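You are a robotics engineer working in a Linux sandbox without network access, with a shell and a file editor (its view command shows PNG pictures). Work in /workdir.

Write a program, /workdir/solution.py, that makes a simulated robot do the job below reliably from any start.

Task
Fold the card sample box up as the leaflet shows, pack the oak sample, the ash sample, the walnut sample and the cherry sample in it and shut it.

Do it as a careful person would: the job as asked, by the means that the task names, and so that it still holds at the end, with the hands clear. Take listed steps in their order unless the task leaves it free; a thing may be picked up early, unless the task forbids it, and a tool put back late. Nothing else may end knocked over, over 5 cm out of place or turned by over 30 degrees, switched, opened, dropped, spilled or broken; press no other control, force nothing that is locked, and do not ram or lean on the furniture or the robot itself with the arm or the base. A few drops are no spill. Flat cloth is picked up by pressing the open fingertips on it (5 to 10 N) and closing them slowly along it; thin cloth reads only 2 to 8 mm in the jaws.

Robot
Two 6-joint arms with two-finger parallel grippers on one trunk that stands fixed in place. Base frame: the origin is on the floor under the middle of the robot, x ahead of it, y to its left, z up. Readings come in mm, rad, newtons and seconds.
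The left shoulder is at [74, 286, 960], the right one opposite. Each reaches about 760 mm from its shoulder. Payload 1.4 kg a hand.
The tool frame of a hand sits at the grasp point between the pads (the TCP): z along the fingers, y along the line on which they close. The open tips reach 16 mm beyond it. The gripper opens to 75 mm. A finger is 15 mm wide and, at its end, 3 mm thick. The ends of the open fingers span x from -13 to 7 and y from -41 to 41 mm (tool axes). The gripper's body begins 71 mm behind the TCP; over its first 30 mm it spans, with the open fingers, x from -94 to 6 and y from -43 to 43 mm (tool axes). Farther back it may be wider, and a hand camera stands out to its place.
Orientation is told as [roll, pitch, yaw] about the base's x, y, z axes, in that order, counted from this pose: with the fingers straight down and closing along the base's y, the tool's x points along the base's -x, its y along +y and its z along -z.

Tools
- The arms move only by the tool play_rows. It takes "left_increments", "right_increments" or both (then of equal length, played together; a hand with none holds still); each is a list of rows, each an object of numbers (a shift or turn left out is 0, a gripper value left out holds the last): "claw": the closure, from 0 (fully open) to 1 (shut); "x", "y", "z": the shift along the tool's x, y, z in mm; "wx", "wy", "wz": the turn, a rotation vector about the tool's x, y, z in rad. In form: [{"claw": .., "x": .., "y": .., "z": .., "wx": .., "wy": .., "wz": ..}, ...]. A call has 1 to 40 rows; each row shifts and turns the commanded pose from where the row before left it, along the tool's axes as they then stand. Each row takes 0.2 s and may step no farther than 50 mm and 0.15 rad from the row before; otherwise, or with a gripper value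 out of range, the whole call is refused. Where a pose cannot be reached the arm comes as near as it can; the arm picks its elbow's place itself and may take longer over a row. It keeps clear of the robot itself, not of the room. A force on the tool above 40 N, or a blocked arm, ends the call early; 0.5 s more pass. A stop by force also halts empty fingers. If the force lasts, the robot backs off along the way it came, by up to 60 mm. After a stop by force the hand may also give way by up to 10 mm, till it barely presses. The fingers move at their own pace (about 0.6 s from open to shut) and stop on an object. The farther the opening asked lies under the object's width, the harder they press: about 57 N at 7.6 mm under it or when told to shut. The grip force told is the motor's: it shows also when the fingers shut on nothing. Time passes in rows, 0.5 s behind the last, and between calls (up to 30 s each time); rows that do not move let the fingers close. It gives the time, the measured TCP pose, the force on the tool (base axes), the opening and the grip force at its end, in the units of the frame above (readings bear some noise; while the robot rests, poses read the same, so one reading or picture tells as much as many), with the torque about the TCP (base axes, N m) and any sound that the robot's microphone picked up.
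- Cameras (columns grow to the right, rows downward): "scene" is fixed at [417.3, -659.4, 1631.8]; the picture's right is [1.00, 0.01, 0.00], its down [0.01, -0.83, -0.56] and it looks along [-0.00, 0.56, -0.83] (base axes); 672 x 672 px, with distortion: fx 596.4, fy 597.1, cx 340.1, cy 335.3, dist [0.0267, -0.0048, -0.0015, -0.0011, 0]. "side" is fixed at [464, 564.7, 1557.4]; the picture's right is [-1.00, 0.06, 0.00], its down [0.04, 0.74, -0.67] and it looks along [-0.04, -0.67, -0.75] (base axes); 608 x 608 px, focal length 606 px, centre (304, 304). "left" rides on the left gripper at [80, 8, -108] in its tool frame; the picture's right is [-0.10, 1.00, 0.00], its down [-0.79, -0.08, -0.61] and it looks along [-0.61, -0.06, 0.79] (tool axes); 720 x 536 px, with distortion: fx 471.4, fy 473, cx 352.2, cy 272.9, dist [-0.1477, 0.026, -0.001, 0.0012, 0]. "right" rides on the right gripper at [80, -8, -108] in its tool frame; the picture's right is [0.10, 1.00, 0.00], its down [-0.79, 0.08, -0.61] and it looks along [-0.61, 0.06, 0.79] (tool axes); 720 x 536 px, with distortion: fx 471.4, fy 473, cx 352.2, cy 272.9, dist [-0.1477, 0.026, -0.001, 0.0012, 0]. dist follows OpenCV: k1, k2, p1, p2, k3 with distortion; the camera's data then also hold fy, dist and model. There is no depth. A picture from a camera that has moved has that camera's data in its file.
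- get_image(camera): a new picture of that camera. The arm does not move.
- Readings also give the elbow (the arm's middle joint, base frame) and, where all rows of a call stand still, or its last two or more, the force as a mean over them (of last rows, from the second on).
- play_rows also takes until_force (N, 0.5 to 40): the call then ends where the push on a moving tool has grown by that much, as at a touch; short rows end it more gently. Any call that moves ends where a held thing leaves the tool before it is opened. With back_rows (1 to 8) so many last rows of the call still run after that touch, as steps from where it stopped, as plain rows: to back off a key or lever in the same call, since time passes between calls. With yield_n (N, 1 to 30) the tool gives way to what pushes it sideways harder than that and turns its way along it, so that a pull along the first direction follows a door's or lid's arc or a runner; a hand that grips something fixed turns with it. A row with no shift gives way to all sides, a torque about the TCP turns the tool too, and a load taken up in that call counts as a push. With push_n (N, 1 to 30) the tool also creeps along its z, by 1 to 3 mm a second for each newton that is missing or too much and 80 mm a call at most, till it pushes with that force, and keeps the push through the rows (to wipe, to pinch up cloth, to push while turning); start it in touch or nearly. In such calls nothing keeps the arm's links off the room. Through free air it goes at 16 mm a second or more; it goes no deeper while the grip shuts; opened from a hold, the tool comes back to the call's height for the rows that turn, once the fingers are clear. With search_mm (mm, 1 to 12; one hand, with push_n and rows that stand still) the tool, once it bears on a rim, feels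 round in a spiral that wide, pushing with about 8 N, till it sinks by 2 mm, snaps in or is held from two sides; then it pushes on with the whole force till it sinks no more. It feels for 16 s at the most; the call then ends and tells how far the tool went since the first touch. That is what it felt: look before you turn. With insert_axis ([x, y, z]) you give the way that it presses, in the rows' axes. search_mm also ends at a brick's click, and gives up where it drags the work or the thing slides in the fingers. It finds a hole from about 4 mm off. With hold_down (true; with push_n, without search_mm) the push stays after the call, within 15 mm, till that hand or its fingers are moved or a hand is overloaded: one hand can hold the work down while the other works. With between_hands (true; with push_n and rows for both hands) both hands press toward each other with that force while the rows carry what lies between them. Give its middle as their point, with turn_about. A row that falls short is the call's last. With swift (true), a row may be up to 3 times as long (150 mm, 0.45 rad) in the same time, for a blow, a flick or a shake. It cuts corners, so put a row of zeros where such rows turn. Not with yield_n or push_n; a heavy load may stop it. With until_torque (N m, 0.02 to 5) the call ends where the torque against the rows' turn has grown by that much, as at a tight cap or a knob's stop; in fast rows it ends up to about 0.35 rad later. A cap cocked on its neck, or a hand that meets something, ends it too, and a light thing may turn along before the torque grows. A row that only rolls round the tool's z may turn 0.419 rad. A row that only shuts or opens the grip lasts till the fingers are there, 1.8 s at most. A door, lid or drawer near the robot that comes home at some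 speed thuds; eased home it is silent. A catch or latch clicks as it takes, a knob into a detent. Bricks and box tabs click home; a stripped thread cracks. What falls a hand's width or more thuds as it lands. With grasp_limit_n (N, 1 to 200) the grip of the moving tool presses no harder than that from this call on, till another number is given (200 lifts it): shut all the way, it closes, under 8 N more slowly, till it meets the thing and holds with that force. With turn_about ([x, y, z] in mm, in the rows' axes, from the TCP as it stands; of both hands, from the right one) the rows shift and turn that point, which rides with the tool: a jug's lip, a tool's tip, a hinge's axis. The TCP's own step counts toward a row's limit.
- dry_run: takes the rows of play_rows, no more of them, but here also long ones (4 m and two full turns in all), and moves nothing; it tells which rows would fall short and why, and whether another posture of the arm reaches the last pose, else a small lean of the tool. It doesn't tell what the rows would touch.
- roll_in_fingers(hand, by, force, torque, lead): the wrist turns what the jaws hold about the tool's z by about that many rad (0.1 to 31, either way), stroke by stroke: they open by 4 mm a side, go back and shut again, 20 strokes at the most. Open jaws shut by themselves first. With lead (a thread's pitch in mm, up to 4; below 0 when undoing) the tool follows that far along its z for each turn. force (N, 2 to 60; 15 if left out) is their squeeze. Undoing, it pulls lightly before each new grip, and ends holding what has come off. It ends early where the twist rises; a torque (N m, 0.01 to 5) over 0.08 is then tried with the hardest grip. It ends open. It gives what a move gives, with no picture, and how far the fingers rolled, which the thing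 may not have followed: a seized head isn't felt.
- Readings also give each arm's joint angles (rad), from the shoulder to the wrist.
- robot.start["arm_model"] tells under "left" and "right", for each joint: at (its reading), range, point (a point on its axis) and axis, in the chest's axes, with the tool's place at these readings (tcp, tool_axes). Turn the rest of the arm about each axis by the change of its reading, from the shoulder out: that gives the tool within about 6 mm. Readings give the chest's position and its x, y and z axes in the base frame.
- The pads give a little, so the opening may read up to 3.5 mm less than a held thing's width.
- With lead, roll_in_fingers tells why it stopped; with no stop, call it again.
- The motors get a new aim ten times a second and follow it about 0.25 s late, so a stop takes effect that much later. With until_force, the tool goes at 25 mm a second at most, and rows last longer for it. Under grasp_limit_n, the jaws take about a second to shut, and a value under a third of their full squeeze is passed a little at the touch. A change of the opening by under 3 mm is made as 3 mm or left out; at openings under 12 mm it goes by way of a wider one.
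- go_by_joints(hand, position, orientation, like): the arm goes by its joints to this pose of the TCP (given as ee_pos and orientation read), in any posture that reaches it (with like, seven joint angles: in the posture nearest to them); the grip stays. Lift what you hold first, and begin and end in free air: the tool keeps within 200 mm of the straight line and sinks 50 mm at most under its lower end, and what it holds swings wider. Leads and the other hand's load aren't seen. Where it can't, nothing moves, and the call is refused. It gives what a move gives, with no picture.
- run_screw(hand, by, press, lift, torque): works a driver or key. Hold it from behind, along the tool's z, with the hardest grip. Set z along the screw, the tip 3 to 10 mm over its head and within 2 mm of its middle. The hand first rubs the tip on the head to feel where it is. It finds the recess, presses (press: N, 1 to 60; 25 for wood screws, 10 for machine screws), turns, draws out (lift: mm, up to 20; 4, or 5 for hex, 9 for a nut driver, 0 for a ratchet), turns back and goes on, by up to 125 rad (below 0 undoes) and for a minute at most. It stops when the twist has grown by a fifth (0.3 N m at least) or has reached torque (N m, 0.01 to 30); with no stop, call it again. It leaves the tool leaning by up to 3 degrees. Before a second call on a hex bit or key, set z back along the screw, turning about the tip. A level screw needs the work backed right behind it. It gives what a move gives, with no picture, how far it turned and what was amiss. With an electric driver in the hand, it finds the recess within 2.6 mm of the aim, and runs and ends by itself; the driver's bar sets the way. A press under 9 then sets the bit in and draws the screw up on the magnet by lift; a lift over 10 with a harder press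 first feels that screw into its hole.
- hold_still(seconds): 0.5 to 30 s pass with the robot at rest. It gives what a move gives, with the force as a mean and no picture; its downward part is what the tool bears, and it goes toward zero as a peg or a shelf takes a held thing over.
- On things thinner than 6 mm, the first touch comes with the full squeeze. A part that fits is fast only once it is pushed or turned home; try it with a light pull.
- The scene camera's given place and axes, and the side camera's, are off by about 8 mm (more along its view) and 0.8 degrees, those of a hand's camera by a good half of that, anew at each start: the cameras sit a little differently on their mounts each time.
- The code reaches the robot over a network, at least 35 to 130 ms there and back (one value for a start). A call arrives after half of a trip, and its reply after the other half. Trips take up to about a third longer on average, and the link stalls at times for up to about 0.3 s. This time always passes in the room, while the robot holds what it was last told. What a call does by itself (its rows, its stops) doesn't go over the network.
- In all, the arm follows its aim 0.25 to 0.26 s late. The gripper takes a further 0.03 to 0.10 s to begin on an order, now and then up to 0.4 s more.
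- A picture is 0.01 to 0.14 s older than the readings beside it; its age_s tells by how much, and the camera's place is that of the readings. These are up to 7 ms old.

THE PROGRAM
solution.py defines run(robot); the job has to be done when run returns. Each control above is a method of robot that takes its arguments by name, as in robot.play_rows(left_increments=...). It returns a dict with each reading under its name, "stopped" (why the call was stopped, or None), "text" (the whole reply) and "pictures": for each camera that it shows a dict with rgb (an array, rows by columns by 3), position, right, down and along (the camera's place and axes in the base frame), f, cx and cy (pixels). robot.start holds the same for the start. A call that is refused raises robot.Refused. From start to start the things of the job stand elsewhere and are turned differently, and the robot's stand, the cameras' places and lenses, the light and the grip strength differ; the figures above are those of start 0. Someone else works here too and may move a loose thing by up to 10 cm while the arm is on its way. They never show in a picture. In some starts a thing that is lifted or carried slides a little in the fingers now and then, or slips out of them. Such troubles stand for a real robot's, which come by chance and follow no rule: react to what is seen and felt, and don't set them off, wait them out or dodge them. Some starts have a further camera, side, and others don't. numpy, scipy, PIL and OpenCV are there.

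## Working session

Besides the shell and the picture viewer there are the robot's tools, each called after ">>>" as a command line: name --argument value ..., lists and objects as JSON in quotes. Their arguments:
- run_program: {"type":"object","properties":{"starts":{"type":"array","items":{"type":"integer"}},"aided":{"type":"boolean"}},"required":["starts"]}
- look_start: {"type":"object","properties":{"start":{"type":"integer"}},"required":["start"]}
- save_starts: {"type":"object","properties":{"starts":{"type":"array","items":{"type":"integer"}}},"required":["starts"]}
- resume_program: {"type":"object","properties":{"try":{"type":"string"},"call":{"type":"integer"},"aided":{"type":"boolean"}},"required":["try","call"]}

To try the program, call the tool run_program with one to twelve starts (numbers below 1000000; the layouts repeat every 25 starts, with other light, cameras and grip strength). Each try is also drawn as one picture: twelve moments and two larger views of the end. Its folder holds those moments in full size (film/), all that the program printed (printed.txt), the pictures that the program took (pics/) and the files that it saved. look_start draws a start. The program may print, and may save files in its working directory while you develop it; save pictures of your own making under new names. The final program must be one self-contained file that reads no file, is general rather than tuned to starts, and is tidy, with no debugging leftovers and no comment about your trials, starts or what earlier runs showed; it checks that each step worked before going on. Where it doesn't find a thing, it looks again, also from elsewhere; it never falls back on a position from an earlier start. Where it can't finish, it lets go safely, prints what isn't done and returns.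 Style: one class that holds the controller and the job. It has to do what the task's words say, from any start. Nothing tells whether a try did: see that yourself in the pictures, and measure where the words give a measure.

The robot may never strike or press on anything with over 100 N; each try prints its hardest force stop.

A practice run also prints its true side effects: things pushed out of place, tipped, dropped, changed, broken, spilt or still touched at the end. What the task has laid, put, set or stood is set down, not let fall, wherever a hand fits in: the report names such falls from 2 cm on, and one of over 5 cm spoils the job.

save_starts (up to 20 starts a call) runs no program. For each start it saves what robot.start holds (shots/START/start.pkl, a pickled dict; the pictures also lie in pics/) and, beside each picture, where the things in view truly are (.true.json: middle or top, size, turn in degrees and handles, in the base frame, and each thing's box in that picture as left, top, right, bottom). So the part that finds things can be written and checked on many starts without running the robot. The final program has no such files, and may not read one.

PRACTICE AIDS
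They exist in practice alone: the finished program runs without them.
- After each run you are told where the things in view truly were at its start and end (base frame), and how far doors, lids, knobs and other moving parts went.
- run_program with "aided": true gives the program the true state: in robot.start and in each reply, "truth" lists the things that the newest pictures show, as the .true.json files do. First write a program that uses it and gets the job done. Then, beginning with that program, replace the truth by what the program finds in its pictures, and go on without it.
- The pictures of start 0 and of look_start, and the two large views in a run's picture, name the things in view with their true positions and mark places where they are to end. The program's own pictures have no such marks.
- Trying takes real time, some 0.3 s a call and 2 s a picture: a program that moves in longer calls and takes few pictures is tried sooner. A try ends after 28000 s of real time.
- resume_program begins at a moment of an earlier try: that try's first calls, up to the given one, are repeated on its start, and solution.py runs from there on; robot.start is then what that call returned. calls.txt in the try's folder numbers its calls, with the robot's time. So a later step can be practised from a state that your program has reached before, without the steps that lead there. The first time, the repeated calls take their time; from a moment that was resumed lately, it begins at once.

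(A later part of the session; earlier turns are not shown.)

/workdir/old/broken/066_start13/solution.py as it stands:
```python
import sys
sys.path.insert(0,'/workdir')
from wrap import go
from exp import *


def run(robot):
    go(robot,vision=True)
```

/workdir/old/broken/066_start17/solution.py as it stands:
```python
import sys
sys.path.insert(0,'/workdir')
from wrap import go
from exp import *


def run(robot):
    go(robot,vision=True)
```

```bash
cd /workdir; cmp solution.py final_105.py && echo is105; cmp final.py final_106.py && echo final_is_106; cat mk.sh; diff final_105.py final_106.py; tail -30 runs/106_start818/log.txt
```

```text
is105
final_is_106
# sh mk.sh 'cls=Exp,cks={..}' : build final.py and write the dev solution.py
cd /workdir && sh build.sh && printf "import sys\nsys.path.insert(0,'/workdir')\nfrom wrap import go\nfrom exp import *\n\n\ndef run(robot):\n    go(robot,$1)\n" > solution.py && cd /tmp && python3 -c "import runpy; runpy.run_path('/workdir/solution.py')['run']" && echo ok
874c874,876
<         picture = self.top_down(view, view.colour, self.grid(centre, [reach + 42] * 2, step, SAMPLE[2]))
---
>         ground = self.grid(centre, [reach + 42] * 2, step, SAMPLE[2])
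>         picture = self.top_down(view, view.colour, ground)
>         picture[ground[..., 0] < self.table_edge] = 0
1090c1092,1096
<         if score < 0.71:
---
>         there = (score > 0.6 and size(place[:2] - expected[:2]) < tolerance[0]
>                  and abs(wrap(place[2] - expected[2])) < tolerance[1])
>         if there or score > 0.71:
>             self.samples[wood] = place
>         else:
1092,1094c1098
<             return False
<         self.samples[wood] = place
<         return size(place[:2] - expected[:2]) < tolerance[0] and abs(wrap(place[2] - expected[2])) < tolerance[1]
---
>         return theretail: cannot open 'runs/106_start818/log.txt' for reading: No such file or directory
```

```bash
cd /workdir; sh mk.sh "vision=True,stop='sliding the box'"; cmp final.py final_106.py && echo same; cat wrap.py | head -70
```

```text
ok
same
"""dev wrapper round final.BoxPacker: truth logging/override, trace, checkpoints"""
import os,re,pickle,shutil,time,traceback,copy
os.environ['OMP_NUM_THREADS']=os.environ['OPENBLAS_NUM_THREADS']='1'
import numpy as np,cv2
cv2.setNumThreads(1)
import final
from final import *
np.set_printoptions(precision=1,suppress=True,linewidth=200)
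SHORT={n:''.join(w[0] for w in n.split()) for n in HINGES}; SHORT.update({'far side':'fs','flap':'flap','lid':'lid','far wing':'Fw','near wing':'Nw'})
I=lambda v:str(np.round(v).astype(int).tolist()).replace(' ','')
def tname(n,mirror):
    far,near=('right','left')[::mirror]
    return {'flap':'lid flap'}.get(n,n.replace('wing','lid wing').replace('far',far).replace('near',near))
class Proxy:
    def __init__(s,robot): s.r=robot; s.start=robot.start; s.Refused=robot.Refused; s.T={}; s.seen=set(); s.calls=0; s.dev=None; s.note(robot.start)
    def note(s,r):
        for l in r.get('text','').split('\n'):
            if re.search('sound|click|hear|thud|micro',l): print('   SOUND',s.calls,l[:150],[k for k in r if 'hear' in k])
        if r.get('stopped') or any('reach' in k for k in r): print('   STOP',s.calls,r.get('stopped'),[(k,r[k]) for k in r if 'reach' in k],r.get('text','')[:200].replace('\n','/'))
        if 'truth' not in r: return
        s.seen=set()
        for t in r['truth']:
            n=t['name'].replace('card sample box','').strip(); o=s.T.get(n); s.T[n]=t; s.seen.add(n)
            if o and (n=='' or 'sample' in n) and s.dev and size(np.subtract(o['centre'],t['centre']))>20 and s.dev.act not in('slide','transfer'): print('   JUMP',n or 'box',I(o['centre']),I(t['centre']),'call',s.calls,s.dev.act)
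    def __getattr__(s,name):
        def call(**kw):
            r=getattr(s.r,name)(**kw); s.calls+=1; s.note(r)
            if s.dev and 'left_ee_pos' in r: s.dev.reading=r; s.dev.trace()
            if name=='get_image': r['pictures'][kw['camera']]['call']=s.calls
            return r
        return call
class Dev(BoxPacker):
    vision=False; adopt=False; fake=False; stop=None; act=''
    def __init__(s,robot,ck=None):
        p=Proxy(robot); s.G=np.eye(4); s.count=0; s.skip=0; s.depth=0; s.looks=0; s.t0=time.time()
        if ck:
            o=pickle.load(open(ck,'rb')); p.T,p.calls=o.pop('T'),o.pop('calls'); p.start=dict(robot.start,pictures=o.pop('cams')); s.lifts=dict.fromkeys(HINGES,0); s.__dict__.update(o); s.skip=s.count+(4 if int(ck.split('runs/')[1][:3])<=68 else 0); s.count=0; s.t0=time.time()
            s.robot=p; s.troubles=(RuntimeError,robot.Refused); print('resumed at call',p.calls)
            if 'left_ee_pos' in robot.start and not s.fake and not s.adopt: assert np.allclose(robot.start['left_ee_pos'],s.reading['left_ee_pos'],atol=3),'wrong checkpoint'
        else: super().__init__(p)
        p.dev=s
        if not s.fake: shutil.copy('/workdir/final.py','final_used.py')
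    def true_place(s):
        T=s.robot.T; b=T['']; a=np.radians(b['yaw']); c=complex(*b['centre'][:2]); seen=s.robot.seen
        pv={'left side':(-91.6,0),'right side':(91.6,0),'front wall':(0,-76.6),'back wall':(0,76.6)}; flat=lambda n:n in seen and abs(T[n]['now'])<3
        if flat('back wall'): pv['lid']=(0,124.5)
        if flat('back wall') and flat('lid'): pv['lid flap']=(0,267.6)
        if flat('front wall'): pv['wall top']=(0,-124.5)
        A=np.array([complex(*p) for n,p in pv.items() if n in seen]+[0]); Z=np.array([complex(*T[n]['pivot'][:2]) for n in pv if n in seen]+[c])
        if len(A)>=4: a=np.angle(((Z-Z.mean())*np.conj(A-A.mean())).sum()); c=Z.mean()-A.mean()*np.exp(1j*a)
        return s.mine(np.array([c.real,c.imag,np.degrees(a)+90]))
    def mine(s,p): return np.r_[carry(s.G,[p[0],p[1],0])[:2],wrap(p[2]+np.degrees(np.arctan2(s.G[1,0],s.G[0,0])))]
    def true_angles(s): return {n:float(s.robot.T.get(tname(n,s.mirror),{}).get('now',0)) for n in HINGES}
    def true_sample(s,w): t=s.robot.T[w+' sample']; return s.mine([*t['centre'][:2],t['yaw']-90])
    def ang(s,A,seen=False): return ' '.join('%s=%.0f'%(SHORT[n],a) for n,a in A.items() if abs(a)>1.5 and (not seen or tname(n,s.mirror) in s.robot.seen))
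    def trace(s):
        if s.fake or '' not in s.robot.T or not all(hasattr(a,'way') for a in s.arms.values()): return
        B=s.box_frame(); o=[]
        for h in(s.front,s.rear):
            a=s.arms[h]; w=a.way; T=s.true_pose(h); q=s.read_joints(h); J=s.jacobian(h,q,w.at)[1][:3]/1000
            F=np.linalg.lstsq(J.T/(STIFFNESS*FRICTION)[:,None],(a.sent_joints-q)/FRICTION,rcond=None)[0]; R=B[:3,:3].T
            o.append('p%s e%s F%s w%s g%.0f/%.0f'%(I(carry(invert(B),carry(w.pose,w.at))),I(R@(carry(T,w.at)-carry(w.pose,w.at))),I(R@F),I(R@(w.force+a.extra)),s.read_gap(h),s.reading[h+'_grasp_force']))
        p=s.true_place()
        with open('trace.txt','a') as f: print(s.robot.calls,s.act,'|',' | '.join(o),'| box',I(np.r_[carry(invert(B),[*p[:2],0])[:2],wrap(p[2]-s.place[2])]),s.robot.T[''].get('tilt') or '',s.ang(s.true_angles(),True),file=f)
    def survey(s):
        if s.skip: return
        super().survey()
        print('edge %d home %s'%(s.table_edge,I(s.home)))
        s.count=0; s.save('survey')
    def find_samples(s,woods):
```

>>> run_program --starts '[818]'

```text
start 818: the program ran to its end; ended at 126 s after 75 calls; force stops 0; side effects: none; picture: runs/106_start818/film.png
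truly, at the start (base frame, mm): card sample box middle [508.0, 30.0, 741.0], turned 168.0 degrees; oak sample middle [356.0, -604.0, 748.0], turned -120.0 degrees; card sample box inside top [508.0, 28.0, 743.0], turned 168.0 degrees; ash sample middle [402.0, -481.0, 748.0], turned 2.0 degrees; walnut sample middle [313.0, -42.0, 748.0], turned -169.0 degrees; cherry sample middle [676.0, 231.0, 748.0], turned 70.0 degrees; card sample box right lid wing middle [364.0, -143.0, 741.0], turned to 0.0 degrees (shut 90.0, open 0.0); card sample box lid flap middle [448.0, -251.0, 741.0], turned to 0.0 degrees (shut 90.0, open 0.0); card sample box lid middle [467.0, -162.0, 741.0], turned to 0.0 degrees (shut 90.0, open 0.0); card sample box right back ear middle [374.0, -44.0, 741.0], turned to 0.0 degrees (shut 90.0, open 0.0); card sample box back wall middle [487.0, -69.0, 741.0], turned to -0.0 degrees (shut 90.0, open 0.0); card sample box left lid wing middle [570.0, -187.0, 741.0], turned to 0.0 degrees (shut 90.0, open 0.0); card sample box right side middle [395.0, 54.0, 741.0], turned to 0.0 degrees (shut 90.0, open 0.0); card sample box left back ear middle [600.0, -92.0, 741.0], turned to 0.0 degrees (shut 90.0, open 0.0); card sample box right front ear middle [416.0, 154.0, 741.0], turned to -0.0 degrees (shut 90.0, open 0.0); card sample box inner wall middle [540.0, 182.0, 741.0], turned to 0.0 degrees (shut 90.0, open 0.0)
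truly, at the end (base frame, mm): card sample box middle [508.0, 30.0, 741.0], turned 168.0 degrees; oak sample middle [356.0, -604.0, 748.0], turned -120.0 degrees; card sample box inside top [508.0, 28.0, 743.0], turned 168.0 degrees; ash sample middle [402.0, -481.0, 748.0], turned 2.0 degrees; walnut sample middle [419.0, 390.0, 748.0], turned -75.0 degrees; cherry sample middle [676.0, 231.0, 748.0], turned 70.0 degrees; card sample box lid flap middle [448.0, -251.0, 741.0], turned to 0.0 degrees (shut 90.0, open 0.0); card sample box right lid wing middle [364.0, -143.0, 741.0], turned to 0.0 degrees (shut 90.0, open 0.0); card sample box right front ear middle [416.0, 154.0, 741.0], turned to -0.0 degrees (shut 90.0, open 0.0); card sample box lid middle [467.0, -162.0, 741.0], turned to 0.0 degrees (shut 90.0, open 0.0); card sample box inner wall middle [540.0, 182.0, 741.0], turned to 0.0 degrees (shut 90.0, open 0.0); card sample box wall top middle [535.0, 155.0, 741.0], turned to -0.0 degrees (shut 90.0, open 0.0); card sample box left lid wing middle [570.0, -187.0, 741.0], turned to 0.0 degrees (shut 90.0, open 0.0)
truly, parts that move: card sample box right lid wing turns from 90 (shut) to 0 (open) degrees: 0 at the start, 0 to 0 on the way, 0 at the end; card sample box lid flap turns from 90 (shut) to 0 (open) degrees: 0 at the start, 0 to 0 on the way, 0 at the end; card sample box lid turns from 90 (shut) to 0 (open) degrees: 0 at the start, 0 to 0 on the way, 0 at the end; card sample box right back ear turns from 90 (shut) to 0 (open) degrees: 0 at the start, 0 to 0 on the way, 0 at the end; card sample box back wall turns from 90 (shut) to 0 (open) degrees: -0 at the start, -0 to -0 on the way, -0 at the end; card sample box left lid wing turns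 from 90 (shut) to 0 (open) degrees: 0 at the start, 0 to 0 on the way, 0 at the end; card sample box right side turns from 90 (shut) to 0 (open) degrees: 0 at the start, 0 to 0 on the way, 0 at the end; card sample box left back ear turns from 90 (shut) to 0 (open) degrees: 0 at the start, 0 to 0 on the way, 0 at the end
looking for the samples
```

```bash
cd /workdir; cp final_106.py solution.py; cat runs/106_start818/printed.txt | tail -20; ls runs/106_start818; tail -20 runs/106_start818/log.txt; cd /tmp && python3 -c "import runpy; print(runpy.run_path('/workdir/solution.py')['run'])"; grep -nE "open\(|pickle|imread|imwrite|np\.load" /workdir/solution.py
```

```text
looking for the samples
calls.txt
ck_0044.pkl
ck_0075.pkl
film
film.png
final_used.py
log.txt
pics
printed.txt
sightings.pkl
solution.py
steps.txt
calib  | l n6 res [0.4 0.5 0.9] cam [-1.2 -1.7  5.9] | r n5 res [0.3 0.3 0.2] cam [ 0.3 -2.4 -3.6]
edge trusted ['scene', 'side'] 4
edge 261 home [420,115,-93]
stop
calls 75 real 109 s cpu 19 s
<function run at 0x7fea51f1f420>
```

```bash
cd /workdir; cp final_105.py solution.py; cmp solution.py runs/105_start818/solution.py && echo "same as the file of run 105"; cd /tmp && python3 -c "import runpy; print(runpy.run_path('/workdir/solution.py')['run'])"
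```

```text
same as the file of run 105
<function run at 0x7fee7dd23420>
```

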